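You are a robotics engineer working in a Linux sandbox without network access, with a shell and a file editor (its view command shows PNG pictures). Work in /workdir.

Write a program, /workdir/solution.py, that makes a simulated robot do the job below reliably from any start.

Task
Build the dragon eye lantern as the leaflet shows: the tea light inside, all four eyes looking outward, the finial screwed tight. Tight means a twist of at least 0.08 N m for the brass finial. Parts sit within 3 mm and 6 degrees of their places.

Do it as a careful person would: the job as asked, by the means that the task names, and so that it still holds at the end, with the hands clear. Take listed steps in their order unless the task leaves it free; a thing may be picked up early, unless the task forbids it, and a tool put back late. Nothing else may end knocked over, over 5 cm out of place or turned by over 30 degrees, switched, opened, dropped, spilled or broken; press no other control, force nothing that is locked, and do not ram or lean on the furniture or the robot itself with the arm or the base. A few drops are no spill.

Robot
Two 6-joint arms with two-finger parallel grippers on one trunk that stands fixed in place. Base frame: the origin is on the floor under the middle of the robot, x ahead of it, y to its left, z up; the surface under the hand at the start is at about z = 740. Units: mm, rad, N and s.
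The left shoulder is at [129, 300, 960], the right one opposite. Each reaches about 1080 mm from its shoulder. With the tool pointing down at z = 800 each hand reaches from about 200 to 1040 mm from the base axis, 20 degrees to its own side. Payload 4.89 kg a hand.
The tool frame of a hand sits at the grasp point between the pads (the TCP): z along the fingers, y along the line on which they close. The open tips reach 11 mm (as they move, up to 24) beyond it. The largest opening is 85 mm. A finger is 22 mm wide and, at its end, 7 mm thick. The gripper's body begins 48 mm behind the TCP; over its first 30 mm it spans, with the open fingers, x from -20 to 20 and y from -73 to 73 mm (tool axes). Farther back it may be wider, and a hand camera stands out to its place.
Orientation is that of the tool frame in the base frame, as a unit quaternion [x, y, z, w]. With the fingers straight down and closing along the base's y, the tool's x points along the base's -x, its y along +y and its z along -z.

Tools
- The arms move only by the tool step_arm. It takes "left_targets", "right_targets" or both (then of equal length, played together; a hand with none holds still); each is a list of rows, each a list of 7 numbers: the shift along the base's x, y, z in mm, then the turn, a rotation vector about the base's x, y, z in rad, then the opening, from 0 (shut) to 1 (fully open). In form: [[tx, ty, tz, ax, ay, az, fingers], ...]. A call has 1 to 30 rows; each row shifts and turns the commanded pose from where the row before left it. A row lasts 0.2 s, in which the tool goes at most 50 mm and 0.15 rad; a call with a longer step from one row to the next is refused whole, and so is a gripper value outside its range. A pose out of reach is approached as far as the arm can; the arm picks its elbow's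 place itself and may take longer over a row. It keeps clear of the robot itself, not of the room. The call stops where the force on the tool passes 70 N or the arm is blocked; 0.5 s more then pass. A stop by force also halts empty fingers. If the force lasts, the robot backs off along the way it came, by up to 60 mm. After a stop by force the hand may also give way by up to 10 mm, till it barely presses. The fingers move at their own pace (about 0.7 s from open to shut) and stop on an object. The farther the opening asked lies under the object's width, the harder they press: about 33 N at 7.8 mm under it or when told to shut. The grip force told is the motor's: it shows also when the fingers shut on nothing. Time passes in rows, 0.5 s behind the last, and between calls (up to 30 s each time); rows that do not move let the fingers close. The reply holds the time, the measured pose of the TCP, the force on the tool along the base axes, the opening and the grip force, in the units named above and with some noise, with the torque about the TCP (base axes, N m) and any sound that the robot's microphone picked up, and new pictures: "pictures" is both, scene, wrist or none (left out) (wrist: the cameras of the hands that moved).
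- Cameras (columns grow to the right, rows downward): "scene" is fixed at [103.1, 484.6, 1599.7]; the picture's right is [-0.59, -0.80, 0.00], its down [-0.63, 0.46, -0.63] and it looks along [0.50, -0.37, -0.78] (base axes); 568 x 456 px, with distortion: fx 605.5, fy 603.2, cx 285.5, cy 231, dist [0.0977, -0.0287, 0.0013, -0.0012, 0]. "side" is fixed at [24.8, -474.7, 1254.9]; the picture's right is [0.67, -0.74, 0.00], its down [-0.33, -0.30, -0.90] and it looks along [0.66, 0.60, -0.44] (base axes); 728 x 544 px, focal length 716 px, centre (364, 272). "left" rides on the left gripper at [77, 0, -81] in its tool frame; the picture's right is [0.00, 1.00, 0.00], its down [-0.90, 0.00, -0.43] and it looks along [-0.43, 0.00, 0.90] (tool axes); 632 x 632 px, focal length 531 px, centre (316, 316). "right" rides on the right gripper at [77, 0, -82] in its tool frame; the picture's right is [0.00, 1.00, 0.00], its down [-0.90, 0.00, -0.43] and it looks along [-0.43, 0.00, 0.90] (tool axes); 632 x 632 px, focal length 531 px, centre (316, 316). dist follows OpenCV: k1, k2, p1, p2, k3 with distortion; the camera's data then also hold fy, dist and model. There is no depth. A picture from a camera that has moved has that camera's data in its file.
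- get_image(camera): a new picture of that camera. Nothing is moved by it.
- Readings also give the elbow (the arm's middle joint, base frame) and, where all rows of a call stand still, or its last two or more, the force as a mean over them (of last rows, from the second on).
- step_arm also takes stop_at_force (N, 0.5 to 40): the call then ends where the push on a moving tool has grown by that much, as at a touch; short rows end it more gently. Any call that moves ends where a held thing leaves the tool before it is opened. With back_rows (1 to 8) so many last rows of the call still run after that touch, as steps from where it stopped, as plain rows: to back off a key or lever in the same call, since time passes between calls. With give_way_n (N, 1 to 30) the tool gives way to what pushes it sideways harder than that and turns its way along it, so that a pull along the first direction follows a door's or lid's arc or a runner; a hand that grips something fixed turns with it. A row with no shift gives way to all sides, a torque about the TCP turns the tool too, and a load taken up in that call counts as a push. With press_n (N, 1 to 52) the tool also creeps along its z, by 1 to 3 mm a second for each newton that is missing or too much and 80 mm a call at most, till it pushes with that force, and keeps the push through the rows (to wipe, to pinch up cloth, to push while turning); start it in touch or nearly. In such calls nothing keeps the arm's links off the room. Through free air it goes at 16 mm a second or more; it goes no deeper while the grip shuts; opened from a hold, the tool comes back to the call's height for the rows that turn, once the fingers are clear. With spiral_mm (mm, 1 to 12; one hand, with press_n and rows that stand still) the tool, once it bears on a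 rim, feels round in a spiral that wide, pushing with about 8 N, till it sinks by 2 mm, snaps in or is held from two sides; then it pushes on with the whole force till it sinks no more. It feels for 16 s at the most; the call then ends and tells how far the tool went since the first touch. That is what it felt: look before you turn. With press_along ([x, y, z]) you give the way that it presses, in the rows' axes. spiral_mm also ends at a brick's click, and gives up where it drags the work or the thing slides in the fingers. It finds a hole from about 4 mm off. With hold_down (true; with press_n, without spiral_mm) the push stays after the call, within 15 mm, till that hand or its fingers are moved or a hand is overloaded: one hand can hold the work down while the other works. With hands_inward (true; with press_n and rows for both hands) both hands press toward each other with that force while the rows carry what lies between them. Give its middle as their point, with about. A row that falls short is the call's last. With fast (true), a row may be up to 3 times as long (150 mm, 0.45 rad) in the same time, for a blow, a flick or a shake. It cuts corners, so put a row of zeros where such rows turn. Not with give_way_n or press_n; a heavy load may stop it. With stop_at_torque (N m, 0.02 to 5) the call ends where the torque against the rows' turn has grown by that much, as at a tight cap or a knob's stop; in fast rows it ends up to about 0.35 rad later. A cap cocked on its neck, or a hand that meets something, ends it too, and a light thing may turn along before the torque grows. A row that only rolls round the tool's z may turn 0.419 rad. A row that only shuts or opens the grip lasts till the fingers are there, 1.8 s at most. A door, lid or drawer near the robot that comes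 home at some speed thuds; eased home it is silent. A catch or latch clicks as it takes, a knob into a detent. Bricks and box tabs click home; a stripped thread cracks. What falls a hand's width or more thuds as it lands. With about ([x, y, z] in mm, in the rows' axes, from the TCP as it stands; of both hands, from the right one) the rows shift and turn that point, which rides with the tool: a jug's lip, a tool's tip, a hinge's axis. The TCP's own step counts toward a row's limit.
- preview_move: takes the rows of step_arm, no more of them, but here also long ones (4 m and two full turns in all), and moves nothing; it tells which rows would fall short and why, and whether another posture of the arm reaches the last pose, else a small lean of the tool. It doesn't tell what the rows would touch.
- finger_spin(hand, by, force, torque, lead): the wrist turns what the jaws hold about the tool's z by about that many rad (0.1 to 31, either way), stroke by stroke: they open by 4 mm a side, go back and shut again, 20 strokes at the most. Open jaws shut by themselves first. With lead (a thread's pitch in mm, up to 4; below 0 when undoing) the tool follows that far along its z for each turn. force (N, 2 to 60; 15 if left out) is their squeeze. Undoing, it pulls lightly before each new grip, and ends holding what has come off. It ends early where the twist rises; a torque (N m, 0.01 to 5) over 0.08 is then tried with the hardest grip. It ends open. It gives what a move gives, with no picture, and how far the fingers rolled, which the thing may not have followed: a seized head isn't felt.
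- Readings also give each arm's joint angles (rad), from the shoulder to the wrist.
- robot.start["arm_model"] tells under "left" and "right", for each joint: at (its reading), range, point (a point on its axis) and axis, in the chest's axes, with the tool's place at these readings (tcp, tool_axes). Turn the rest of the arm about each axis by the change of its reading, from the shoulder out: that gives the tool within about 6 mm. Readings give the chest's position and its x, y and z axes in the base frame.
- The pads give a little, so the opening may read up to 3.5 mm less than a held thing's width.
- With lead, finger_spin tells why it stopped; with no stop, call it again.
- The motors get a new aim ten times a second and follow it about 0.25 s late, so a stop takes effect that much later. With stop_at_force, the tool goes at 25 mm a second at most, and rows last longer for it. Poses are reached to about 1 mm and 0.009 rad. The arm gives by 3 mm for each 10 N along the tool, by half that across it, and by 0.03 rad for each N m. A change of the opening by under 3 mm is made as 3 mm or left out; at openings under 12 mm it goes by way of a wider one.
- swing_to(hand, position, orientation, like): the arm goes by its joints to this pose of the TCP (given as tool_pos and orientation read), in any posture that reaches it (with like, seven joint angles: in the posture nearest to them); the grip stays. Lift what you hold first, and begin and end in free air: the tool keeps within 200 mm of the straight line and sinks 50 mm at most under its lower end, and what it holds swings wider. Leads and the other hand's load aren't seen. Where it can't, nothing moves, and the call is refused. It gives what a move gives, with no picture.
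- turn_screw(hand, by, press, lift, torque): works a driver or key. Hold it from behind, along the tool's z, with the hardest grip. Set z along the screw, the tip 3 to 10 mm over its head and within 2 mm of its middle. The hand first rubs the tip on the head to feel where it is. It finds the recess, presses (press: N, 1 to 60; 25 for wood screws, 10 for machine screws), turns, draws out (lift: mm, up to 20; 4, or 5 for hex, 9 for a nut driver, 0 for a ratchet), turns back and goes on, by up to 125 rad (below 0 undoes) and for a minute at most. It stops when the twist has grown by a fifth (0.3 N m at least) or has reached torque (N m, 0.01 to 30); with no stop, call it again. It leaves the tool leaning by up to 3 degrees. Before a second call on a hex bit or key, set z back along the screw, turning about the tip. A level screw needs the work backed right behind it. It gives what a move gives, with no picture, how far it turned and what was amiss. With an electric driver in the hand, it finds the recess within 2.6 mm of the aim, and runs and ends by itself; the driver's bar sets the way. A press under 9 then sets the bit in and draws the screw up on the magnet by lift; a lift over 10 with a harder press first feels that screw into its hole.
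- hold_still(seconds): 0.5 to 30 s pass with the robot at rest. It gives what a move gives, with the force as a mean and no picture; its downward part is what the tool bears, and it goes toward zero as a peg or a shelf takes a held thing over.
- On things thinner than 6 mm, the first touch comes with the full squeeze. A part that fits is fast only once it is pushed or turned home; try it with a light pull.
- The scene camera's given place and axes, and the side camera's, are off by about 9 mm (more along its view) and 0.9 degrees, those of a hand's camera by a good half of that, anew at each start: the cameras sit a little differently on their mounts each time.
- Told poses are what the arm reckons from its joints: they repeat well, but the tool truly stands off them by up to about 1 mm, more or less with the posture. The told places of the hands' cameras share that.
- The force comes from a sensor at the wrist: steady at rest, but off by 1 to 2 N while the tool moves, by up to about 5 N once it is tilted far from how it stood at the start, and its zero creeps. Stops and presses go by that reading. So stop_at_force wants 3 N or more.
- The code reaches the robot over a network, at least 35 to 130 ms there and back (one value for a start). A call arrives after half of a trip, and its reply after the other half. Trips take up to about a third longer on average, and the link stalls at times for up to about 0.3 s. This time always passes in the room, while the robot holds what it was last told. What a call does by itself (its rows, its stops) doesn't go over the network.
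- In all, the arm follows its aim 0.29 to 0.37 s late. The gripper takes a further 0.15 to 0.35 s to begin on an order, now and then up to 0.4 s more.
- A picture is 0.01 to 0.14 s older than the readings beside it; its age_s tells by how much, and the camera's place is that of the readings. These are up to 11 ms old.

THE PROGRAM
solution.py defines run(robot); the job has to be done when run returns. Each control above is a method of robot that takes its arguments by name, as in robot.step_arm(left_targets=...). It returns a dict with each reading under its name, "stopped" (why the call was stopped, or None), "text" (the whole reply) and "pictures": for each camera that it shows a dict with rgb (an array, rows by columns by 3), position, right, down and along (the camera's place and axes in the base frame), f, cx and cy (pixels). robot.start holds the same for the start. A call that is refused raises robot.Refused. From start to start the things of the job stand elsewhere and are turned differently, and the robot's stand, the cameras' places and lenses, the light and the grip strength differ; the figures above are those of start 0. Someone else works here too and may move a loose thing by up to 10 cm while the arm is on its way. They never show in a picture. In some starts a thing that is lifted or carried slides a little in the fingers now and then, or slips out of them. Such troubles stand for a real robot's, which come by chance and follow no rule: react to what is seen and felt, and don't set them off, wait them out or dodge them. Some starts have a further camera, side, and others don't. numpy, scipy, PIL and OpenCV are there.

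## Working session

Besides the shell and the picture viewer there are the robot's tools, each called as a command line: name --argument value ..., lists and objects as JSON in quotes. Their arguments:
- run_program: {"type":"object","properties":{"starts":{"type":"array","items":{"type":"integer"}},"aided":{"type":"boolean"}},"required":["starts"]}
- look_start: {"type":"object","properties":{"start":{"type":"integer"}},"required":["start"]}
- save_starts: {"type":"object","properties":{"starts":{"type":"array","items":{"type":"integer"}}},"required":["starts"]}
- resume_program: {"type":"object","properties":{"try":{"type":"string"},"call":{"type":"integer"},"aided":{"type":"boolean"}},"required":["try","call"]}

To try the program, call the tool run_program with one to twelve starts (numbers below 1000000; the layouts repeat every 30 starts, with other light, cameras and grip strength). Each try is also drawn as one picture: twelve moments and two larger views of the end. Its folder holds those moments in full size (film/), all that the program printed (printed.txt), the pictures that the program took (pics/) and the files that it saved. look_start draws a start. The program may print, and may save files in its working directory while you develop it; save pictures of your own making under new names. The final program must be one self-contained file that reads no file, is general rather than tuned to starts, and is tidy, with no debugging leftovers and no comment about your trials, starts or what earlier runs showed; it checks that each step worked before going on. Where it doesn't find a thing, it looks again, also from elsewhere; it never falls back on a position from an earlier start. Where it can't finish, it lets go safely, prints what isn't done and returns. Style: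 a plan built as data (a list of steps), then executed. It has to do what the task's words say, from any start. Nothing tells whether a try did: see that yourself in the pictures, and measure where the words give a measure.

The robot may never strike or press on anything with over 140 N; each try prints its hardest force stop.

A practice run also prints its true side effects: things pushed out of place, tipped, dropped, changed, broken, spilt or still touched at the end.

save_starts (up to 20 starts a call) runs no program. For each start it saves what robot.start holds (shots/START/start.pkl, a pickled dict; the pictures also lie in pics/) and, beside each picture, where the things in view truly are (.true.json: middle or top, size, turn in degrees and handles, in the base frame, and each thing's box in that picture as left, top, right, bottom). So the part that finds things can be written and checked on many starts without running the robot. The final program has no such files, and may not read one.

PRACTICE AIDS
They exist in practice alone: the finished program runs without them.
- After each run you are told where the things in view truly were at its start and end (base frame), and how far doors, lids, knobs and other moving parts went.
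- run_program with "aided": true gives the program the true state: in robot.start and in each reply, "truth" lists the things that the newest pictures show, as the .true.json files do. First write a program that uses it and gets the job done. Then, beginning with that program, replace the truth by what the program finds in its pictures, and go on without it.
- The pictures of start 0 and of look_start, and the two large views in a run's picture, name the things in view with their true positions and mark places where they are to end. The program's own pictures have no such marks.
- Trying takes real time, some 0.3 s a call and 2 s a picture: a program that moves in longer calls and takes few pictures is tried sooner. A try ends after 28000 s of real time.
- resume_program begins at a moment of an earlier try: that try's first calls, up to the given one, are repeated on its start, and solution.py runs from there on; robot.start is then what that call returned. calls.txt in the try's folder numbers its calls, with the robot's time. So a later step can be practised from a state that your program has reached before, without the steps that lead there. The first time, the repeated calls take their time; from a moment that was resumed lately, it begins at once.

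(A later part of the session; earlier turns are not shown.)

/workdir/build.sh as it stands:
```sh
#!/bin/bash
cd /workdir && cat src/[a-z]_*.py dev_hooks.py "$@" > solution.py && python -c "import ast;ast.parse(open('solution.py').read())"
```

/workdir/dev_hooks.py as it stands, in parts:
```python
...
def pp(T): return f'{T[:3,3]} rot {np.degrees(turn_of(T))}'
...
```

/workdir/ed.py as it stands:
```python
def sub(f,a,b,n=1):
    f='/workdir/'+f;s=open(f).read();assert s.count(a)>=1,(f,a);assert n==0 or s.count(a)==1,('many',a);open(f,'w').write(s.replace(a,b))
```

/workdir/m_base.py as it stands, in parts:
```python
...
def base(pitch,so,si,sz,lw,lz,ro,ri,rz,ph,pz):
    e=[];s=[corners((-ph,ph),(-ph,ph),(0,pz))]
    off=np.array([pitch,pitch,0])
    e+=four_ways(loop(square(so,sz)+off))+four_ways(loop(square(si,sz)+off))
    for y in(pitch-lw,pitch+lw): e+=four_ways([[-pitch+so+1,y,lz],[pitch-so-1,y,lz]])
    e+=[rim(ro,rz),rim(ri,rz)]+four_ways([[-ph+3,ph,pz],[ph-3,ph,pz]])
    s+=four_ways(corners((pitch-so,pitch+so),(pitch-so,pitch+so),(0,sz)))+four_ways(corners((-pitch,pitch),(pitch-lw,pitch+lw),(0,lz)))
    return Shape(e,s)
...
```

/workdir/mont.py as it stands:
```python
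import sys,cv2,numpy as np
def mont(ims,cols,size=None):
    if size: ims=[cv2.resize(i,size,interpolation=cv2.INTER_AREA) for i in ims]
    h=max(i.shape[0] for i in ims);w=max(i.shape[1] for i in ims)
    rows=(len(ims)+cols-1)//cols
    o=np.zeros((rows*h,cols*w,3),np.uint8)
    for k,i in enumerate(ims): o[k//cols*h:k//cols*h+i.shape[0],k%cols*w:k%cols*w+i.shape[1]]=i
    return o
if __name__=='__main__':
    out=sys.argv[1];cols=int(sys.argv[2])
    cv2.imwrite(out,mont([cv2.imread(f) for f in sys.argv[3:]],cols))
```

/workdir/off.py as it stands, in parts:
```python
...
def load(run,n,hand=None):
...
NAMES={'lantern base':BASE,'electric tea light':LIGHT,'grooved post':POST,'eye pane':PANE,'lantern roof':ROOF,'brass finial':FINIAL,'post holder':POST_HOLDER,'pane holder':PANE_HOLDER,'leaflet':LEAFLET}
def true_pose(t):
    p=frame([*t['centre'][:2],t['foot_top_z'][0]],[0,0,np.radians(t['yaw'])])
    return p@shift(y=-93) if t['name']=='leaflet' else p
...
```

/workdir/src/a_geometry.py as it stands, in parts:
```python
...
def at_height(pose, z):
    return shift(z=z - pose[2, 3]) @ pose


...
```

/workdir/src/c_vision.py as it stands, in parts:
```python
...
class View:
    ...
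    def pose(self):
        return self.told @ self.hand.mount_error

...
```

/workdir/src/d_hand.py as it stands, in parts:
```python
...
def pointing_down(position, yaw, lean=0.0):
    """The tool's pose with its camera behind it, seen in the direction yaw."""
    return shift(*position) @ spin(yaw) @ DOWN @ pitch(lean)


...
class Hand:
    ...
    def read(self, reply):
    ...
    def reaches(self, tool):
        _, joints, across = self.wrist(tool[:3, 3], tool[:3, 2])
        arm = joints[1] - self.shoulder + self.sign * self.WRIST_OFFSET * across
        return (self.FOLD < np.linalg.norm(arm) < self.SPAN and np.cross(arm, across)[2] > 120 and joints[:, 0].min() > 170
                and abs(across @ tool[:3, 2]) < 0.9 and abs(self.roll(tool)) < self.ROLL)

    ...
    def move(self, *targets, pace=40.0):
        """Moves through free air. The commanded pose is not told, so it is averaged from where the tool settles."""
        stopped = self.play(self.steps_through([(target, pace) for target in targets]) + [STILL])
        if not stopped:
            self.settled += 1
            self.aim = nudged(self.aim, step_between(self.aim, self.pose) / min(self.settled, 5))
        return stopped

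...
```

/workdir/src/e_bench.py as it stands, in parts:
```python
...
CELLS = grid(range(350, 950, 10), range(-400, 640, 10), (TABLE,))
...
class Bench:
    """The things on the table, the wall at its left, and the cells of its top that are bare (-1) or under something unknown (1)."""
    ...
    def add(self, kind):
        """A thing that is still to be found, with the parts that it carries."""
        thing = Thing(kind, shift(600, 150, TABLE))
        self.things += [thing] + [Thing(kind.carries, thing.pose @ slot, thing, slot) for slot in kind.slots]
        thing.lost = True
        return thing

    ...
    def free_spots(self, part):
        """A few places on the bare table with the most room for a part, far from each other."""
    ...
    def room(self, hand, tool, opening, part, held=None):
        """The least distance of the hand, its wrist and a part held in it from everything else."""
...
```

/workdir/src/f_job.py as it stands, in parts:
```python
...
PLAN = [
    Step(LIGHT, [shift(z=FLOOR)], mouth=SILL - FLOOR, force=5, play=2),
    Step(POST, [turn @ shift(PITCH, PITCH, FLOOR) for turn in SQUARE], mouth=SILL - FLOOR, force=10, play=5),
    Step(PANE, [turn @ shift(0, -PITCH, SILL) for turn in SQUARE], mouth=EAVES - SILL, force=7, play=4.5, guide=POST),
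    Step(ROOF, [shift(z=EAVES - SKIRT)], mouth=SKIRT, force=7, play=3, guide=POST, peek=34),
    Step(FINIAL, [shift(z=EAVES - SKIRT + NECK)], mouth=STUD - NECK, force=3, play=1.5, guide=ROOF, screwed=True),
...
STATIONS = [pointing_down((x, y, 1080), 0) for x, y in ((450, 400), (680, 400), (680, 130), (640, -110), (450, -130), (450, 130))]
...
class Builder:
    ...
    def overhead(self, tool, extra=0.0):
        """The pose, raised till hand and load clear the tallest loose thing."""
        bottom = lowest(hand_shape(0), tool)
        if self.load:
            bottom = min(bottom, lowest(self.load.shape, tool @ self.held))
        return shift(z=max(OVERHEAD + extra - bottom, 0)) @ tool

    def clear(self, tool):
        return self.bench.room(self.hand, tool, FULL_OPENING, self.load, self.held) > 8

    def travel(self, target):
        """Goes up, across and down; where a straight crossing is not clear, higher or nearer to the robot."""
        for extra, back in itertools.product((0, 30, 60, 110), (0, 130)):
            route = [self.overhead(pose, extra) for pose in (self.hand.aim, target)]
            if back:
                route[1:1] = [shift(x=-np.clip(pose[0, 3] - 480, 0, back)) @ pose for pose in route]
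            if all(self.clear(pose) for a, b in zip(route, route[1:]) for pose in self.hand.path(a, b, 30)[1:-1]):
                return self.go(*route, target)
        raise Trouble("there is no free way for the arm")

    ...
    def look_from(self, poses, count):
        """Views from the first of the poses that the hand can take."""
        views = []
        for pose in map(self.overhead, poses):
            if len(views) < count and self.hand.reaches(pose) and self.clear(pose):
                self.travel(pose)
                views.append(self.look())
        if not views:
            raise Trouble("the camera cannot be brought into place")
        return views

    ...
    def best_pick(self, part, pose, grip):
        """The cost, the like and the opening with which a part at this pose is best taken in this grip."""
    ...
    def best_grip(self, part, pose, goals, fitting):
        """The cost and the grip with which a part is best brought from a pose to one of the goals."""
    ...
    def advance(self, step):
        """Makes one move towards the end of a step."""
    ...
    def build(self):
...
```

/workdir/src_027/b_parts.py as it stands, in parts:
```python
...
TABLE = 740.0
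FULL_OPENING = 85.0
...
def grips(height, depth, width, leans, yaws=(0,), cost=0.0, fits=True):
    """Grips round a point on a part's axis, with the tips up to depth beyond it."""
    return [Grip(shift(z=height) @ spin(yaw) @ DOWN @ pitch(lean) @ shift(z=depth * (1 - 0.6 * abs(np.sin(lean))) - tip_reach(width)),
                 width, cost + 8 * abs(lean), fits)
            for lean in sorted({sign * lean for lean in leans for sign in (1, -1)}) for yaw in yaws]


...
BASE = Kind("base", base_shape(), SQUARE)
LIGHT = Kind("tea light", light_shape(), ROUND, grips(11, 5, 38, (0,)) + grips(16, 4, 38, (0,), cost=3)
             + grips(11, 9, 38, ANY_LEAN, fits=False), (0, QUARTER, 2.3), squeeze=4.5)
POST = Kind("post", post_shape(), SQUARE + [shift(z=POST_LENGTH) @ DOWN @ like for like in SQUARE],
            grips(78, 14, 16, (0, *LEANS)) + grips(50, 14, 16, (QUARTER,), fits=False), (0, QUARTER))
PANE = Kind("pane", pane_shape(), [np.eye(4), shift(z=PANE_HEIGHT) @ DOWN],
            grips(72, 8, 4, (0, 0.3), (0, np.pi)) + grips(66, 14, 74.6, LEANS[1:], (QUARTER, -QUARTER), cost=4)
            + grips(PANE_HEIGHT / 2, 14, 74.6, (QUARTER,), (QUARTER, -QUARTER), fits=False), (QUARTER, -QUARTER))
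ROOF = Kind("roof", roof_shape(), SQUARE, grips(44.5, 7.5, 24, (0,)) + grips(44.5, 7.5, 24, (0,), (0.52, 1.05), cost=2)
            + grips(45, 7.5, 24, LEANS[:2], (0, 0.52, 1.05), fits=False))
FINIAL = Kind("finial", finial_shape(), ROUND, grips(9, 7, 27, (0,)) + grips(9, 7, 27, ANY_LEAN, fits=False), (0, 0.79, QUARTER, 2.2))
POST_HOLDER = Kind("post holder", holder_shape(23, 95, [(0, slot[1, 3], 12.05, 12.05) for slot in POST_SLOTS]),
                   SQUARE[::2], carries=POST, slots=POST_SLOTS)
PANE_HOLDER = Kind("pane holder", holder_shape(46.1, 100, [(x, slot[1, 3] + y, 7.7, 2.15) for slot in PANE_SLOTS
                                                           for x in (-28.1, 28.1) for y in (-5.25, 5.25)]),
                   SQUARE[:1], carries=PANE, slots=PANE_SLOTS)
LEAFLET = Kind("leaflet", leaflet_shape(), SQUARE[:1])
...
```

```bash
cd /workdir && export OMP_NUM_THREADS=1 && cat > sim.py <<'E'
# dev-only: symbolic run of the planner on true layouts (no vision, no physics)
exec(open('off.py').read())
import json
def layout(n):
    T={}
    for f in glob.glob(f'shots/{n}/pics/*.true.json'):
        d=json.load(open(f));d=d if isinstance(d,list) else d.get('things',d)
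        for t in d: T[t['name'],*t['centre']]=t
    return list(T.values())
class SimHand(Hand):
    def __init__(h):
        h.side,h.sign,h.shoulder='left',1,np.array([60.,420,960]);h.pose=h.aim=pointing_down((504,520,1075),0);h.grip=85;h.settled=1;h.opening=85;h.pinch=9
        h.mount=load('runs/027_start16',0).hand.mount
    def play(h,steps,**o):
        h.aim=h.pose=functools.reduce(nudged,steps,h.aim);return None
    def feel(h,legs,force):
        h.aim=h.pose=legs[-1][0];return 'touch' if len(legs)>1 or legs[0][1]<2 else None
class Sim(Builder):
    def __init__(s,n,wall=606):
        s.hand,s.bench=SimHand(),Bench();s.leaflet,s.base=s.bench.add(LEAFLET),s.bench.add(BASE)
        for kind in PANE_HOLDER,POST_HOLDER,ROOF,LIGHT,FINIAL: s.bench.add(kind)
        s.load=s.held=s.width=None;s.oriented,s.twist=True,None;s.bench.wall=wall;s.notes=[]
        s.bench.clutter[:]=-1;s.bench.clutter[CELLS[:,1]<-260]=1;L=layout(n)
        for t in L:
            k=NAMES.get(t['name'])
            if k and k not in (POST,PANE):
                th=next(x for x in s.bench.things if x.kind is k);s.bench.move(th,at_height(true_pose(t),TABLE));th.lost=False
        s.missing=[t.kind.name for t in s.bench.things if t.lost]
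        for t in [t for t in s.bench.things if t.lost]: s.bench.things.remove(t)
    def holding(s): return s.load is not None
    def look(s):
        if s.load: s.load.pose=s.hand.pose@s.held
        class V:
            def eye_votes(v,p): return 0
        return V()
    def sight(s,*a): pass
    def sight_load(s,v): pass
    def screw_down(s,f): s.twist=.17
    def stage(s,part,goals): s.notes.append('stage '+part.kind.name);return super().stage(part,goals)
    def pick(s,part,grip):
        if grip.cost>0: s.notes.append(f'{part.kind.name}:{grip.cost:.1f}')
        return super().pick(part,grip)
Bench.fit=lambda s,t,v:None
if __name__=='__main__':
    for n in range(int(sys.argv[1]),int(sys.argv[2])):
        t=time.time();b=Sim(n);out=[]
        import io
        with contextlib.redirect_stdout(io.StringIO()) as f: b.build()
        print(n,b.missing,b.notes,sorted(set(l for l in f.getvalue().split('\n') if l and 'is built' not in l)),f'{time.time()-t:.0f}s',flush=True)
E
(python sim.py 0 15 > s1.txt 2>&1 &) ; python sim.py 15 30 > s2.txt 2>&1; sleep 20; cat s1.txt s2.txt | cut -c1-230
```

```text
0 [] [] ['Not done: tea light, post, pane, roof, finial', 'Trouble: there is no free way for the arm.'] 2s
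1 ['leaflet'] [] ['Not done: tea light, post, pane, roof, finial', 'Trouble: there is no free way for the arm.'] 2s
2 [] [] ['Not done: tea light, post, pane, roof, finial', 'Trouble: there is no free way for the arm.'] 2s
3 ['leaflet'] [] ['Not done: tea light, post, pane, roof, finial', 'Trouble: there is no free way for the arm.'] 2s
4 ['leaflet'] [] ['Not done: tea light, post, pane, roof, finial', 'Trouble: there is no free way for the arm.'] 2s
5 [] [] ['Not done: tea light, post, pane, roof, finial', 'Trouble: there is no free way for the arm.'] 2s
6 [] [] ['Not done: tea light, post, pane, roof, finial', 'Trouble: there is no free way for the arm.'] 2s
7 ['leaflet'] [] ['Not done: tea light, post, pane, roof, finial', 'Trouble: there is no free way for the arm.'] 2s
8 ['leaflet'] [] ['Not done: tea light, post, pane, roof, finial', 'Trouble: there is no free way for the arm.'] 2s
9 ['leaflet'] [] ['Not done: tea light, post, pane, roof, finial', 'Trouble: there is no free way for the arm.'] 2s
10 [] [] ['Not done: tea light, post, pane, roof, finial', 'Trouble: there is no free way for the arm.'] 3s
11 ['leaflet'] [] ['Not done: tea light, post, pane, roof, finial', 'Trouble: there is no free way for the arm.'] 2s
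12 ['leaflet'] [] ['Not done: tea light, post, pane, roof, finial', 'Trouble: there is no free way for the arm.'] 2s
13 [] [] ['Not done: tea light, post, pane, roof, finial', 'Trouble: there is no free way for the arm.'] 2s
14 ['leaflet'] [] ['Not done: tea light, post, pane, roof, finial', 'Trouble: there is no free way for the arm.'] 2s
15 ['leaflet'] [] ['Not done: tea light, post, pane, roof, finial', 'Trouble: there is no free way for the arm.'] 2s
16 ['leaflet'] [] ['Not done: tea light, post, pane, roof, finial', 'Trouble: there is no free way for the arm.'] 2s
17 [] [] ['Not done: tea light, post, pane, roof, finial', 'Trouble: there is no free way for the arm.'] 2s
18 [] [] ['Not done: tea light, post, pane, roof, finial', 'Trouble: there is no free way for the arm.'] 2s
19 ['leaflet'] ['stage tea light', 'tea light:2.4', 'stage tea light', 'tea light:2.4', 'stage tea light', 'tea light:2.4', 'stage tea light', 'tea light:2.4', 'stage tea light', 'tea light:2.4', 'stage tea light', 'tea light:2.4'
20 ['leaflet'] [] ['Not done: tea light, post, pane, roof, finial', 'Trouble: there is no free way for the arm.'] 2s
21 [] [] ['Not done: tea light, post, pane, roof, finial', 'Trouble: there is no free way for the arm.'] 2s
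22 ['leaflet'] [] ['Not done: tea light, post, pane, roof, finial', 'Trouble: there is no free way for the arm.'] 2s
23 ['leaflet'] [] ['Not done: tea light, post, pane, roof, finial', 'Trouble: there is no free way for the arm.'] 2s
24 [] [] ['Not done: tea light, post, pane, roof, finial', 'Trouble: there is no free way for the arm.'] 2s
25 [] [] ['Not done: tea light, post, pane, roof, finial', 'Trouble: there is no free way for the arm.'] 2s
26 ['leaflet'] [] ['Not done: tea light, post, pane, roof, finial', 'Trouble: there is no free way for the arm.'] 2s
27 [] [] ['Not done: tea light, post, pane, roof, finial', 'Trouble: there is no free way for the arm.'] 2s
28 [] [] ['Not done: tea light, post, pane, roof, finial', 'Trouble: there is no free way for the arm.'] 2s
29 ['leaflet'] [] ['Not done: tea light, post, pane, roof, finial', 'Trouble: there is no free way for the arm.'] 4s
```

```bash
cd /workdir && export OMP_NUM_THREADS=1 && pkill -f sim.py; cat > e1.py <<'E'
from ed import sub
sub('src/f_job.py','''    def clear(self, tool):
        return self.bench.room(self.hand, tool, FULL_OPENING, self.load, self.held) > 8
''','''    def room(self, tool):
        return self.bench.room(self.hand, tool, FULL_OPENING, self.load, self.held)
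''')
sub('src/f_job.py','''        for extra, back in itertools.product((0, 30, 60, 110), (0, 130)):
''','''        enough = min(8, self.room(self.overhead(self.hand.aim)) - 2, max(self.room(self.overhead(target)) - 2, 0))
        for extra, back in itertools.product((0, 30, 60, 110), (0, 130)):
''')
sub('src/f_job.py','if all(self.clear(pose) for a, b','if all(self.room(pose) > enough for a, b')
sub('src/f_job.py','and self.clear(pose):','and self.room(pose) > 8:')
E
python e1.py; (timeout 250 python sim.py 0 15 > s1.txt 2>&1 &) ; timeout 250 python sim.py 20 30 > s2.txt 2>&1; sleep 25; cat s1.txt s2.txt | cut -c1-230; cat > t_a.py <<'E'
exec(open('sim.py').read().split("if __name__")[0])
b=Sim(19)
for t in b.bench.things:
    if not t.host: print(t.kind.name,pp(t.pose))
print([b.room(s) for s in STATIONS],[b.hand.reaches(s) for s in STATIONS])
E
python t_a.py
```

```text
0 [] [] [] 2s
1 ['leaflet'] [] [] 1s
2 [] [] [] 1s
3 ['leaflet'] ['stage finial', 'finial:2.4'] [] 3s
4 ['leaflet'] ['stage finial', 'finial:2.4'] [] 3s
5 [] ['stage finial', 'finial:2.4'] [] 4s
6 [] [] [] 1s
7 ['leaflet'] [] [] 1s
8 ['leaflet'] [] [] 1s
9 ['leaflet'] [] [] 1s
10 [] ['stage finial', 'finial:2.4'] [] 3s
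11 ['leaflet'] [] [] 1s
12 ['leaflet'] ['stage roof', 'roof:2.4'] [] 1s
13 [] ['stage roof', 'roof:2.4'] [] 1s
14 ['leaflet'] ['pane:2.4'] [] 1s
20 ['leaflet'] ['stage finial', 'finial:2.4'] [] 4s
21 [] [] [] 1s
22 ['leaflet'] [] [] 1s
23 ['leaflet'] [] [] 1s
24 [] [] [] 1s
25 [] [] [] 1s
26 ['leaflet'] [] [] 1s
27 [] [] [] 1s
28 [] [] [] 1s
29 ['leaflet'] [] [] 1s
base [758. 150. 740.] rot [ 0.  0. 63.]
pane holder [640. 333. 740.] rot [  0.   0. -69.]
post holder [682.   2. 740.] rot [  -0.   -0. -105.]
roof [ 639. -228.  740.] rot [  -0.   -0. -168.]
tea light [831. -46. 740.] rot [ 0.  0. 58.]
finial [853. 323. 740.] rot [  0.   0. 171.]
[25, 25, 25, 25, 25, 25] [np.True_, np.True_, np.True_, np.True_, np.True_, np.True_]
```

```bash
cd /workdir && export OMP_NUM_THREADS=1 && cat > t_a.py <<'E'
exec(open('sim.py').read().split("if __name__")[0])
b=Sim(19);L=[t for t in b.bench.things if t.kind is LIGHT][0];goals=[b.base.pose@s for s in PLAN[0].seats]
for k in range(3):
    b.advance(PLAN[0]);print(pp(L.pose),b.best_grip(L,L.pose,goals,True)[0],[b.best_pick(L,L.pose,g)[0] for g in LIGHT.grips[:2]],b.bench.free_spots(L))
E
timeout 100 python t_a.py
```

```text
[460. 210. 740.] rot [  0.   0. -15.] 5.607448278016641 [np.float64(2.2161551566974618), np.float64(2.2161551566974618)] [array([460., 210.,   0.]), array([530., 150.,   0.]), array([420., 300.,   0.]), array([440., 120.,   0.])]
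[758. 150. 752.] rot [ 0.  0. 63.] 9.782586242638358 [np.float64(6.391293121319179), np.float64(5.540058276664844)] [array([460., 210.,   0.]), array([530., 150.,   0.]), array([420., 300.,   0.]), array([440., 120.,   0.])]
[758. 150. 752.] rot [ 0.  0. 63.] 9.782586242638358 [np.float64(6.391293121319179), np.float64(5.540058276664844)] [array([460., 210.,   0.]), array([530., 150.,   0.]), array([420., 300.,   0.]), array([440., 120.,   0.])]
```

```bash
cd /workdir && ./build.sh && echo built
```

```text
built
```

run_program --starts '[19,20,21,22,23,24,25,26,27,28,29,12]' --aided true

```text
start 19: the program ran to its end; ended at 883 s after 431 calls; force stops 0; side effects: none; picture: runs/030_start19/film.png
truly, at the start (base frame, mm): lantern base middle [758.0, 150.0, 754.0], turned 63.0 degrees; electric tea light middle [831.0, -46.0, 761.0], turned 58.0 degrees; grooved post middle [613.0, 21.0, 802.0], turned -105.0 degrees; eye pane middle [565.0, 304.0, 793.0], turned -69.0 degrees; grooved post middle [659.0, 8.0, 802.0], turned -105.0 degrees; eye pane middle [612.0, 322.0, 793.0], turned -69.0 degrees; grooved post middle [705.0, -5.0, 802.0], turned -105.0 degrees; eye pane middle [658.0, 340.0, 793.0], turned -69.0 degrees; grooved post middle [752.0, -17.0, 802.0], turned -105.0 degrees; eye pane middle [705.0, 358.0, 793.0], turned -69.0 degrees; lantern roof middle [639.0, -228.0, 772.0], turned -168.0 degrees; brass finial middle [853.0, 323.0, 755.0], turned 171.0 degrees; pane holder middle [640.0, 333.0, 753.0], turned -69.0 degrees; post holder middle [682.0, 2.0, 753.0], turned -105.0 degrees; nylon bush middle [628.0, -356.0, 761.0], turned -90.0 degrees; spacer pillar middle [680.0, -365.0, 776.0], turned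 -90.0 degrees
truly, at the end (base frame, mm): lantern base middle [758.0, 149.0, 754.0], turned 62.0 degrees; grooved post middle [775.0, 93.0, 802.0], turned -118.0 degrees; eye pane middle [736.0, 110.0, 809.0], turned -28.0 degrees; grooved post middle [701.0, 132.0, 802.0], turned -118.0 degrees; grooved post middle [815.0, 167.0, 802.0], turned -118.0 degrees; lantern roof middle [757.0, 149.0, 877.0], turned -118.0 degrees; brass finial middle [757.0, 149.0, 914.0], turned 165.0 degrees; post holder middle [682.0, 2.0, 753.0], turned -105.0 degrees; pane holder middle [639.0, 333.0, 753.0], turned -69.0 degrees; leaflet middle [1029.0, 11.0, 873.0], turned -78.0 degrees; thick washer middle [628.0, -494.0, 759.0], turned -90.0 degrees; thick washer middle [628.0, -448.0, 759.0], turned -90.0 degrees; nylon bush middle [628.0, -402.0, 761.0], turned -90.0 degrees
The lantern is built; the finial took a twist of 0.22 N m.

start 20: the program ran to its end; ended at 851 s after 442 calls; force stops 0; side effects: none; picture: runs/030_start20/film.png
truly, at the start (base frame, mm): lantern base middle [718.0, 175.0, 754.0], turned -86.0 degrees; electric tea light middle [569.0, -194.0, 761.0], turned 12.0 degrees; grooved post middle [503.0, 62.0, 802.0], turned -94.0 degrees; eye pane middle [600.0, 341.0, 793.0], turned -96.0 degrees; grooved post middle [551.0, 59.0, 802.0], turned -94.0 degrees; eye pane middle [649.0, 336.0, 793.0], turned -96.0 degrees; grooved post middle [599.0, 55.0, 802.0], turned -94.0 degrees; eye pane middle [699.0, 331.0, 793.0], turned -96.0 degrees; grooved post middle [647.0, 52.0, 802.0], turned -94.0 degrees; eye pane middle [749.0, 326.0, 793.0], turned -96.0 degrees; lantern roof middle [568.0, -50.0, 772.0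], turned -5.0 degrees; brass finial middle [609.0, 138.0, 755.0], turned -117.0 degrees; post holder middle [575.0, 57.0, 753.0], turned -94.0 degrees; pane holder middle [680.0, 333.0, 753.0], turned -96.0 degrees; peg board middle [650.0, -425.0, 755.0], turned -90.0 degrees
truly, at the end (base frame, mm): lantern base middle [718.0, 175.0, 754.0], turned -87.0 degrees; grooved post middle [758.0, 220.0, 802.0], turned -87.0 degrees; grooved post middle [674.0, 215.0, 802.0], turned -87.0 degrees; eye pane middle [722.0, 130.0, 809.0], turned 4.0 degrees; grooved post middle [763.0, 136.0, 802.0], turned -87.0 degrees; eye pane middle [764.0, 178.0, 809.0], turned 94.0 degrees; grooved post middle [679.0, 131.0, 802.0], turned -87.0 degrees; eye pane middle [673.0, 172.0, 809.0], turned -87.0 degrees; lantern roof middle [719.0, 175.0, 877.0], turned 3.0 degrees; brass finial middle [719.0, 175.0, 914.0], turned -105.0 degrees; leaflet middle [942.0, 204.0, 873.0], turned -102.0 degrees; pane holder middle [680.0, 333.0, 753.0], turned -96.0 degrees; post holder middle [575.0, 57.0, 753.0], turned -94.0 degrees; thick washer middle [578.0, -494.0, 759.0], turned -90.0 degrees; thick washer middle [578.0, -448.0, 759.0], turned -90.0 degrees; nylon bush middle [578.0, -402.0, 761.0], turned -90.0 degrees
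The lantern is built; the finial took a twist of 0.19 N m.

start 21: the program ran to its end; ended at 1057 s after 464 calls; force stops 0; side effects: none; picture: runs/030_start21/film.png
truly, at the start (base frame, mm): lantern base middle [543.0, 145.0, 754.0], turned 179.0 degrees; electric tea light middle [419.0, 136.0, 761.0], turned -47.0 degrees; grooved post middle [425.0, 44.0, 802.0], turned -90.0 degrees; eye pane middle [501.0, 296.0, 793.0], turned -68.0 degrees; grooved post middle [473.0, 43.0, 802.0], turned -90.0 degrees; eye pane middle [547.0, 316.0, 793.0], turned -68.0 degrees; grooved post middle [521.0, 43.0, 802.0], turned -90.0 degrees; eye pane middle [593.0, 335.0, 793.0], turned -68.0 degrees; grooved post middle [569.0, 43.0, 802.0], turned -90.0 degrees; eye pane middle [639.0, 354.0, 793.0], turned -68.0 degrees; lantern roof middle [482.0, -69.0, 772.0], turned 19.0 degrees; brass finial middle [400.0, 479.0, 755.0], turned 136.0 degrees; pane holder middle [575.0, 327.0, 753.0], turned -68.0 degrees; post holder middle [497.0, 43.0, 753.0], turned -90.0 degrees; leaflet middle [885.0, 52.0, 873.0], turned -81.0 degrees; spacer pillar middle [530.0, -315.0, 776.0], turned -90.0 degrees
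truly, at the end (base frame, mm): lantern base middle [543.0, 145.0, 754.0], turned 179.0 degrees; eye pane middle [543.0, 100.0, 809.0], turned -1.0 degrees; grooved post middle [502.0, 188.0, 802.0], turned -91.0 degrees; grooved post middle [500.0, 104.0, 802.0], turned -91.0 degrees; eye pane middle [498.0, 146.0, 809.0], turned -91.0 degrees; grooved post middle [584.0, 102.0, 802.0], turned -90.0 degrees; lantern roof middle [544.0, 146.0, 877.0], turned 89.0 degrees; brass finial middle [544.0, 146.0, 920.0], turned 92.0 degrees; post holder middle [497.0, 43.0, 753.0], turned -90.0 degrees; thick washer middle [478.0, -444.0, 759.0], turned -90.0 degrees; thick washer middle [478.0, -398.0, 759.0], turned -90.0 degrees; centring pin middle [530.0, -435.0, 768.0], turned -90.0 degrees; nylon bush middle [478.0, -352.0, 761.0], turned -90.0 degrees; spacer pillar middle [530.0, -375.0, 776.0], turned -90.0 degrees; bridge bar middle [425.0, -620.0, 744.0], turned -88.0 degrees; nylon bush middle [478.0, -306.0, 761.0], turned -90.0 degrees
Trouble: the finial is not on its stud.
Trouble: the finial is nowhere to be seen.
Trouble: the finial is nowhere to be seen.
Trouble: the finial is nowhere to be seen.
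Trouble: the finial is nowhere to be seen.
Trouble: the finial is nowhere to be seen.
Trouble: the finial is nowhere to be seen.
Trouble: the finial is nowhere to be seen.
Trouble: the finial is nowhere to be seen.
Not done: finial

start 22: the program ran to its end; ended at 804 s after 383 calls; force stops 0; side effects: none; picture: runs/030_start22/film.png
truly, at the start (base frame, mm): lantern base middle [561.0, 130.0, 754.0], turned -106.0 degrees; electric tea light middle [514.0, -23.0, 761.0], turned 128.0 degrees; grooved post middle [593.0, -17.0, 802.0], turned -82.0 degrees; eye pane middle [558.0, 313.0, 793.0], turned -79.0 degrees; grooved post middle [640.0, -11.0, 802.0], turned -82.0 degrees; eye pane middle [607.0, 322.0, 793.0], turned -79.0 degrees; grooved post middle [688.0, -5.0, 802.0], turned -82.0 degrees; eye pane middle [656.0, 332.0, 793.0], turned -79.0 degrees; grooved post middle [735.0, 2.0, 802.0], turned -82.0 degrees; eye pane middle [705.0, 342.0, 793.0], turned -79.0 degrees; lantern roof middle [638.0, -182.0, 772.0], turned 96.0 degrees; brass finial middle [774.0, 171.0, 755.0], turned -61.0 degrees; pane holder middle [637.0, 328.0, 753.0], turned -79.0 degrees; post holder middle [664.0, -8.0, 753.0], turned -82.0 degrees; spacer pillar middle [580.0, -365.0, 776.0], turned -90.0 degrees; nylon bush middle [528.0, -356.0, 761.0], turned -90.0 degrees
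truly, at the end (base frame, mm): lantern base middle [561.0, 130.0, 754.0], turned -106.0 degrees; grooved post middle [613.0, 159.0, 802.0], turned -106.0 degrees; eye pane middle [548.0, 86.0, 809.0], turned -16.0 degrees; grooved post middle [532.0, 182.0, 802.0], turned -106.0 degrees; grooved post middle [590.0, 78.0, 802.0], turned -106.0 degrees; eye pane middle [517.0, 143.0, 809.0], turned -106.0 degrees; grooved post middle [509.0, 101.0, 802.0], turned -106.0 degrees; eye pane middle [605.0, 117.0, 809.0], turned 73.0 degrees; lantern roof middle [561.0, 130.0, 877.0], turned 73.0 degrees; brass finial middle [561.0, 130.0, 914.0], turned -2.0 degrees; post holder middle [664.0, -8.0, 753.0], turned -82.0 degrees; pane holder middle [636.0, 328.0, 753.0], turned -78.0 degrees; thick washer middle [528.0, -494.0, 759.0], turned -90.0 degrees; thick washer middle [528.0, -448.0, 759.0], turned -90.0 degrees; leaflet middle [925.0, 214.0, 873.0], turned -85.0 degrees; nylon bush middle [528.0, -402.0, 761.0], turned -90.0 degrees
Trouble: the finial is not where it was.
The lantern is built; the finial took a twist of 0.24 N m.

start 23: the program ran to its end; ended at 930 s after 513 calls; force stops 0; side effects: none; picture: runs/030_start23/film.png
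truly, at the start (base frame, mm): lantern base middle [702.0, 233.0, 754.0], turned -82.0 degrees; electric tea light middle [590.0, -81.0, 761.0], turned 156.0 degrees; grooved post middle [507.0, 109.0, 802.0], turned -92.0 degrees; eye pane middle [619.0, 369.0, 793.0], turned -78.0 degrees; grooved post middle [555.0, 107.0, 802.0], turned -92.0 degrees; eye pane middle [668.0, 380.0, 793.0], turned -78.0 degrees; grooved post middle [603.0, 105.0, 802.0], turned -92.0 degrees; eye pane middle [717.0, 390.0, 793.0], turned -78.0 degrees; grooved post middle [651.0, 103.0, 802.0], turned -92.0 degrees; eye pane middle [766.0, 400.0, 793.0], turned -78.0 degrees; lantern roof middle [715.0, -32.0, 772.0], turned 40.0 degrees; brass finial middle [530.0, 402.0, 755.0], turned 2.0 degrees; post holder middle [579.0, 106.0, 753.0], turned -92.0 degrees; pane holder middle [698.0, 386.0, 753.0], turned -78.0 degrees; nylon bush middle [578.0, -256.0, 761.0], turned -90.0 degrees; spacer pillar middle [630.0, -265.0, 776.0], turned -90.0 degrees
truly, at the end (base frame, mm): lantern base middle [701.0, 233.0, 754.0], turned -82.0 degrees; grooved post middle [654.0, 269.0, 802.0], turned -82.0 degrees; eye pane middle [708.0, 188.0, 809.0], turned 8.0 degrees; grooved post middle [749.0, 197.0, 802.0], turned -83.0 degrees; eye pane middle [656.0, 227.0, 809.0], turned -82.0 degrees; grooved post middle [666.0, 185.0, 802.0], turned -82.0 degrees; lantern roof middle [702.0, 233.0, 877.0], turned 98.0 degrees; brass finial middle [702.0, 233.0, 914.0], turned -20.0 degrees; pane holder middle [697.0, 386.0, 753.0], turned -78.0 degrees; post holder middle [579.0, 106.0, 753.0], turned -92.0 degrees; leaflet middle [925.0, 125.0, 873.0], turned -89.0 degrees; bridge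 bar middle [525.0, -570.0, 744.0], turned -88.0 degrees; thick washer middle [578.0, -394.0, 759.0], turned -90.0 degrees; thick washer middle [578.0, -348.0, 759.0], turned -90.0 degrees; centring pin middle [630.0, -385.0, 768.0], turned -90.0 degrees; nylon bush middle [578.0, -302.0, 761.0], turned -90.0 degrees
The lantern is built; the finial took a twist of 0.19 N m.

start 24: the program ran to its end; ended at 863 s after 388 calls; force stops 0; side effects: none; picture: runs/030_start24/film.png
truly, at the start (base frame, mm): lantern base middle [409.0, 126.0, 754.0], turned 72.0 degrees; electric tea light middle [743.0, -130.0, 761.0], turned 144.0 degrees; grooved post middle [344.0, -17.0, 802.0], turned -94.0 degrees; eye pane middle [392.0, 303.0, 793.0], turned -87.0 degrees; grooved post middle [392.0, -21.0, 802.0], turned -94.0 degrees; eye pane middle [442.0, 305.0, 793.0], turned -87.0 degrees; grooved post middle [440.0, -24.0, 802.0], turned -94.0 degrees; eye pane middle [492.0, 307.0, 793.0], turned -87.0 degrees; grooved post middle [488.0, -28.0, 802.0], turned -94.0 degrees; eye pane middle [542.0, 310.0, 793.0], turned -87.0 degrees; lantern roof middle [448.0, -223.0, 772.0], turned -2.0 degrees; brass finial middle [572.0, 208.0, 755.0], turned -174.0 degrees; pane holder middle [473.0, 306.0, 753.0], turned -87.0 degrees; post holder middle [416.0, -22.0, 753.0], turned -94.0 degrees; leaflet middle [837.0, 189.0, 873.0], turned -98.0 degrees
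truly, at the end (base frame, mm): lantern base middle [409.0, 126.0, 754.0], turned 72.0 degrees; grooved post middle [462.0, 153.0, 802.0], turned -108.0 degrees; eye pane middle [394.0, 83.0, 809.0], turned -18.0 degrees; grooved post middle [436.0, 73.0, 802.0], turned -109.0 degrees; grooved post middle [356.0, 100.0, 802.0], turned -108.0 degrees; eye pane middle [453.0, 111.0, 809.0], turned 72.0 degrees; lantern roof middle [409.0, 126.0, 876.0], turned 72.0 degrees; brass finial middle [409.0, 126.0, 914.0], turned 162.0 degrees; post holder middle [416.0, -22.0, 753.0], turned -94.0 degrees; pane holder middle [472.0, 306.0, 753.0], turned -87.0 degrees; thick washer middle [428.0, -494.0, 759.0], turned -90.0 degrees; centring pin middle [480.0, -485.0, 768.0], turned -90.0 degrees; thick washer middle [428.0, -448.0, 759.0], turned -90.0 degrees; spacer pillar middle [480.0, -425.0, 776.0], turned -90.0 degrees; nylon bush middle [428.0, -402.0, 761.0], turned -90.0 degrees; spacer pillar middle [480.0, -365.0, 776.0], turned -90.0 degrees
The lantern is built; the finial took a twist of 0.18 N m.

start 25: the program ran to its end; ended at 1027 s after 524 calls; force stops 0; side effects: none; picture: runs/030_start25/film.png
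truly, at the start (base frame, mm): lantern base middle [649.0, 182.0, 754.0], turned -176.0 degrees; electric tea light middle [522.0, -162.0, 761.0], turned 54.0 degrees; grooved post middle [442.0, 31.0, 802.0], turned -80.0 degrees; eye pane middle [533.0, 361.0, 793.0], turned -100.0 degrees; grooved post middle [489.0, 39.0, 802.0], turned -80.0 degrees; eye pane middle [582.0, 352.0, 793.0], turned -100.0 degrees; grooved post middle [536.0, 47.0, 802.0], turned -80.0 degrees; eye pane middle [631.0, 342.0, 793.0], turned -100.0 degrees; grooved post middle [584.0, 55.0, 802.0], turned -80.0 degrees; eye pane middle [680.0, 333.0, 793.0], turned -100.0 degrees; lantern roof middle [679.0, -127.0, 772.0], turned -4.0 degrees; brass finial middle [470.0, 245.0, 755.0], turned 150.0 degrees; post holder middle [513.0, 43.0, 753.0], turned -80.0 degrees; pane holder middle [612.0, 346.0, 753.0], turned -100.0 degrees; leaflet middle [921.0, 77.0, 873.0], turned -103.0 degrees; spacer pillar middle [580.0, -315.0, 776.0], turned -90.0 degrees
truly, at the end (base frame, mm): lantern base middle [649.0, 183.0, 754.0], turned -177.0 degrees; grooved post middle [605.0, 222.0, 802.0], turned -86.0 degrees; eye pane middle [652.0, 137.0, 809.0], turned 3.0 degrees; grooved post middle [694.0, 143.0, 802.0], turned -86.0 degrees; grooved post middle [610.0, 138.0, 802.0], turned -87.0 degrees; eye pane middle [604.0, 180.0, 809.0], turned -87.0 degrees; lantern roof middle [650.0, 183.0, 877.0], turned 3.0 degrees; brass finial middle [650.0, 183.0, 914.0], turned 147.0 degrees; pane holder middle [611.0, 346.0, 753.0], turned -100.0 degrees; post holder middle [513.0, 43.0, 753.0], turned -80.0 degrees; leaflet middle [921.0, 77.0, 873.0], turned -103.0 degrees; thick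 washer middle [528.0, -444.0, 759.0], turned -90.0 degrees; thick washer middle [528.0, -398.0, 759.0], turned -90.0 degrees; centring pin middle [580.0, -435.0, 768.0], turned -90.0 degrees; bridge bar middle [475.0, -620.0, 744.0], turned -88.0 degrees; nylon bush middle [528.0, -352.0, 761.0], turned -90.0 degrees
Trouble: the pane does not go in.
The lantern is built; the finial took a twist of 0.18 N m.

start 26: the program ran to its end; ended at 855 s after 384 calls; force stops 0; side effects: none; picture: runs/030_start26/film.png
truly, at the start (base frame, mm): lantern base middle [608.0, 153.0, 754.0], turned 112.0 degrees; electric tea light middle [434.0, -34.0, 761.0], turned -112.0 degrees; grooved post middle [556.0, -96.0, 802.0], turned -53.0 degrees; eye pane middle [536.0, 314.0, 793.0], turned -75.0 degrees; grooved post middle [594.0, -67.0, 802.0], turned -53.0 degrees; eye pane middle [584.0, 326.0, 793.0], turned -75.0 degrees; grooved post middle [633.0, -38.0, 802.0], turned -53.0 degrees; eye pane middle [632.0, 339.0, 793.0], turned -75.0 degrees; grooved post middle [671.0, -9.0, 802.0], turned -53.0 degrees; eye pane middle [681.0, 351.0, 793.0], turned -75.0 degrees; lantern roof middle [446.0, -236.0, 772.0], turned 77.0 degrees; brass finial middle [523.0, 453.0, 755.0], turned -40.0 degrees; post holder middle [614.0, -52.0, 753.0], turned -53.0 degrees; pane holder middle [614.0, 334.0, 753.0], turned -75.0 degrees; spacer pillar middle [530.0, -365.0, 776.0], turned -90.0 degrees; nylon bush middle [478.0, -356.0, 761.0], turned -90.0 degrees
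truly, at the end (base frame, mm): lantern base middle [608.0, 153.0, 754.0], turned 112.0 degrees; grooved post middle [632.0, 208.0, 802.0], turned -68.0 degrees; eye pane middle [625.0, 111.0, 809.0], turned 21.0 degrees; grooved post middle [554.0, 177.0, 802.0], turned -69.0 degrees; grooved post middle [663.0, 130.0, 802.0], turned -68.0 degrees; eye pane middle [566.0, 137.0, 809.0], turned -69.0 degrees; grooved post middle [585.0, 99.0, 802.0], turned 22.0 degrees; eye pane middle [651.0, 170.0, 809.0], turned 111.0 degrees; lantern roof middle [608.0, 154.0, 877.0], turned 111.0 degrees; brass finial middle [608.0, 154.0, 914.0], turned -59.0 degrees; pane holder middle [611.0, 334.0, 753.0], turned -77.0 degrees; post holder middle [614.0, -52.0, 753.0], turned -53.0 degrees; leaflet middle [876.0, 210.0, 873.0], turned -92.0 degrees; thick washer middle [478.0, -494.0, 759.0], turned -90.0 degrees; thick washer middle [478.0, -448.0, 759.0], turned -90.0 degrees; nylon bush middle [478.0, -402.0, 761.0], turned -90.0 degrees
The lantern is built; the finial took a twist of 0.18 N m.

start 27: the program ran to its end; ended at 821 s after 417 calls; force stops 0; side effects: none; picture: runs/030_start27/film.png
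truly, at the start (base frame, mm): lantern base middle [453.0, 153.0, 754.0], turned -48.0 degrees; electric tea light middle [429.0, -102.0, 761.0], turned -72.0 degrees; grooved post middle [399.0, 20.0, 802.0], turned -91.0 degrees; eye pane middle [433.0, 351.0, 793.0], turned -92.0 degrees; grooved post middle [447.0, 19.0, 802.0], turned -91.0 degrees; eye pane middle [483.0, 349.0, 793.0], turned -92.0 degrees; grooved post middle [495.0, 19.0, 802.0], turned -91.0 degrees; eye pane middle [533.0, 348.0, 793.0], turned -92.0 degrees; grooved post middle [543.0, 18.0, 802.0], turned -91.0 degrees; eye pane middle [583.0, 346.0, 793.0], turned -92.0 degrees; lantern roof middle [729.0, -134.0, 772.0], turned -84.0 degrees; brass finial middle [595.0, 164.0, 755.0], turned 43.0 degrees; post holder middle [471.0, 19.0, 753.0], turned -91.0 degrees; pane holder middle [514.0, 348.0, 753.0], turned -92.0 degrees; leaflet middle [827.0, 229.0, 873.0], turned -80.0 degrees
truly, at the end (base frame, mm): lantern base middle [453.0, 153.0, 754.0], turned -48.0 degrees; grooved post middle [394.0, 156.0, 802.0], turned -139.0 degrees; grooved post middle [450.0, 93.0, 802.0], turned -138.0 degrees; eye pane middle [419.0, 122.0, 809.0], turned -49.0 degrees; grooved post middle [512.0, 149.0, 802.0], turned -138.0 degrees; eye pane middle [483.0, 118.0, 809.0], turned 41.0 degrees; lantern roof middle [453.0, 152.0, 877.0], turned -139.0 degrees; brass finial middle [453.0, 152.0, 914.0], turned -23.0 degrees; post holder middle [471.0, 19.0, 753.0], turned -91.0 degrees; pane holder middle [514.0, 348.0, 753.0], turned -91.0 degrees; thick washer middle [428.0, -494.0, 759.0], turned -90.0 degrees; centring pin middle [480.0, -485.0, 768.0], turned -90.0 degrees; thick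 washer middle [428.0, -448.0, 759.0], turned -90.0 degrees; spacer pillar middle [480.0, -425.0, 776.0], turned -90.0 degrees; nylon bush middle [428.0, -402.0, 761.0], turned -90.0 degrees; spacer pillar middle [480.0, -365.0, 776.0], turned -90.0 degrees
The lantern is built; the finial took a twist of 0.23 N m.

start 28: the program ran to its end; ended at 859 s after 418 calls; force stops 0; side effects: none; picture: runs/030_start28/film.png
truly, at the start (base frame, mm): lantern base middle [377.0, 143.0, 754.0], turned -15.0 degrees; electric tea light middle [634.0, 43.0, 761.0], turned -66.0 degrees; grooved post middle [459.0, -32.0, 802.0], turned -90.0 degrees; eye pane middle [348.0, 318.0, 793.0], turned -101.0 degrees; grooved post middle [507.0, -32.0, 802.0], turned -90.0 degrees; eye pane middle [397.0, 309.0, 793.0], turned -101.0 degrees; grooved post middle [555.0, -32.0, 802.0], turned -90.0 degrees; eye pane middle [446.0, 299.0, 793.0], turned -101.0 degrees; grooved post middle [603.0, -32.0, 802.0], turned -90.0 degrees; eye pane middle [495.0, 290.0, 793.0], turned -101.0 degrees; lantern roof middle [509.0, -200.0, 772.0], turned 174.0 degrees; brass finial middle [610.0, 122.0, 755.0], turned 158.0 degrees; post holder middle [531.0, -32.0, 753.0], turned -90.0 degrees; pane holder middle [427.0, 303.0, 753.0], turned -101.0 degrees; leaflet middle [843.0, 147.0, 873.0], turned -92.0 degrees; spacer pillar middle [480.0, -365.0, 776.0], turned -90.0 degrees
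truly, at the end (base frame, mm): lantern base middle [378.0, 143.0, 754.0], turned -20.0 degrees; grooved post middle [432.0, 168.0, 802.0], turned -110.0 degrees; eye pane middle [394.0, 186.0, 809.0], turned 160.0 degrees; grooved post middle [353.0, 197.0, 802.0], turned -111.0 degrees; eye pane middle [362.0, 100.0, 809.0], turned -20.0 degrees; grooved post middle [403.0, 89.0, 802.0], turned -110.0 degrees; eye pane middle [421.0, 127.0, 809.0], turned 70.0 degrees; grooved post middle [324.0, 118.0, 802.0], turned -110.0 degrees; lantern roof middle [378.0, 143.0, 876.0], turned 160.0 degrees; brass finial middle [378.0, 143.0, 914.0], turned 152.0 degrees; pane holder middle [428.0, 303.0, 753.0], turned -100.0 degrees; post holder middle [531.0, -32.0, 753.0], turned -90.0 degrees; thick washer middle [428.0, -494.0, 759.0], turned -90.0 degrees; centring pin middle [480.0, -485.0, 768.0], turned -90.0 degrees; thick washer middle [428.0, -448.0, 759.0], turned -90.0 degrees; spacer pillar middle [480.0, -425.0, 776.0], turned -90.0 degrees
The lantern is built; the finial took a twist of 0.18 N m.

start 29: the program ran to its end; ended at 851 s after 432 calls; force stops 0; side effects: none; picture: runs/030_start29/film.png
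truly, at the start (base frame, mm): lantern base middle [590.0, 260.0, 754.0], turned 79.0 degrees; electric tea light middle [567.0, 148.0, 761.0], turned -159.0 degrees; grooved post middle [498.0, 78.0, 802.0], turned -95.0 degrees; eye pane middle [509.0, 443.0, 793.0], turned -98.0 degrees; grooved post middle [545.0, 74.0, 802.0], turned -95.0 degrees; eye pane middle [558.0, 435.0, 793.0], turned -98.0 degrees; grooved post middle [593.0, 70.0, 802.0], turned -95.0 degrees; eye pane middle [608.0, 428.0, 793.0], turned -98.0 degrees; grooved post middle [641.0, 66.0, 802.0], turned -95.0 degrees; eye pane middle [657.0, 421.0, 793.0], turned -98.0 degrees; lantern roof middle [693.0, -54.0, 772.0], turned -97.0 degrees; brass finial middle [437.0, 367.0, 755.0], turned -144.0 degrees; post holder middle [569.0, 72.0, 753.0], turned -95.0 degrees; pane holder middle [588.0, 431.0, 753.0], turned -98.0 degrees
truly, at the end (base frame, mm): lantern base middle [590.0, 260.0, 754.0], turned 79.0 degrees; grooved post middle [623.0, 211.0, 802.0], turned -102.0 degrees; grooved post middle [540.0, 227.0, 802.0], turned -102.0 degrees; eye pane middle [581.0, 215.0, 809.0], turned -11.0 degrees; grooved post middle [639.0, 293.0, 802.0], turned -102.0 degrees; eye pane middle [545.0, 270.0, 809.0], turned -101.0 degrees; grooved post middle [557.0, 310.0, 802.0], turned -102.0 degrees; eye pane middle [635.0, 251.0, 809.0], turned 79.0 degrees; lantern roof middle [590.0, 260.0, 877.0], turned -102.0 degrees; brass finial middle [590.0, 260.0, 914.0], turned -161.0 degrees; pane holder middle [588.0, 431.0, 753.0], turned -98.0 degrees; post holder middle [569.0, 72.0, 753.0], turned -95.0 degrees; leaflet middle [879.0, 302.0, 873.0], turned -105.0 degrees; bridge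 bar middle [475.0, -570.0, 744.0], turned -88.0 degrees; thick washer middle [528.0, -394.0, 759.0], turned -90.0 degrees; thick washer middle [528.0, -348.0, 759.0], turned -90.0 degrees
The lantern is built; the finial took a twist of 0.21 N m.

start 12: the program ran to its end; ended at 847 s after 412 calls; force stops 0; side effects: none; picture: runs/030_start12/film.png
truly, at the start (base frame, mm): lantern base middle [677.0, 143.0, 754.0], turned -2.0 degrees; electric tea light middle [584.0, -55.0, 761.0], turned 14.0 degrees; grooved post middle [667.0, 27.0, 802.0], turned -121.0 degrees; eye pane middle [611.0, 306.0, 793.0], turned -83.0 degrees; grooved post middle [708.0, 2.0, 802.0], turned -121.0 degrees; eye pane middle [661.0, 312.0, 793.0], turned -83.0 degrees; grooved post middle [749.0, -23.0, 802.0], turned -121.0 degrees; eye pane middle [710.0, 318.0, 793.0], turned -83.0 degrees; grooved post middle [790.0, -48.0, 802.0], turned -121.0 degrees; eye pane middle [760.0, 324.0, 793.0], turned -83.0 degrees; lantern roof middle [784.0, -192.0, 772.0], turned 161.0 degrees; brass finial middle [831.0, 339.0, 755.0], turned 158.0 degrees; post holder middle [729.0, -11.0, 753.0], turned -121.0 degrees; pane holder middle [691.0, 315.0, 753.0], turned -83.0 degrees
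truly, at the end (base frame, mm): lantern base middle [677.0, 142.0, 754.0], turned -6.0 degrees; grooved post middle [723.0, 180.0, 802.0], turned -95.0 degrees; eye pane middle [673.0, 97.0, 809.0], turned -5.0 degrees; grooved post middle [639.0, 188.0, 802.0], turned -96.0 degrees; grooved post middle [715.0, 97.0, 802.0], turned -96.0 degrees; eye pane middle [631.0, 147.0, 809.0], turned -95.0 degrees; grooved post middle [631.0, 105.0, 802.0], turned -96.0 degrees; eye pane middle [723.0, 138.0, 809.0], turned 85.0 degrees; lantern roof middle [677.0, 142.0, 877.0], turned 174.0 degrees; brass finial middle [677.0, 142.0, 914.0], turned 139.0 degrees; post holder middle [729.0, -11.0, 753.0], turned -121.0 degrees; pane holder middle [691.0, 316.0, 753.0], turned -83.0 degrees; leaflet middle [1017.0, 135.0, 873.0], turned -106.0 degrees; thick washer middle [628.0, -494.0, 759.0], turned -90.0 degrees; thick washer middle [628.0, -448.0, 759.0], turned -90.0 degrees; nylon bush middle [628.0, -402.0, 761.0], turned -90.0 degrees
The lantern is built; the finial took a twist of 0.26 N m.
```

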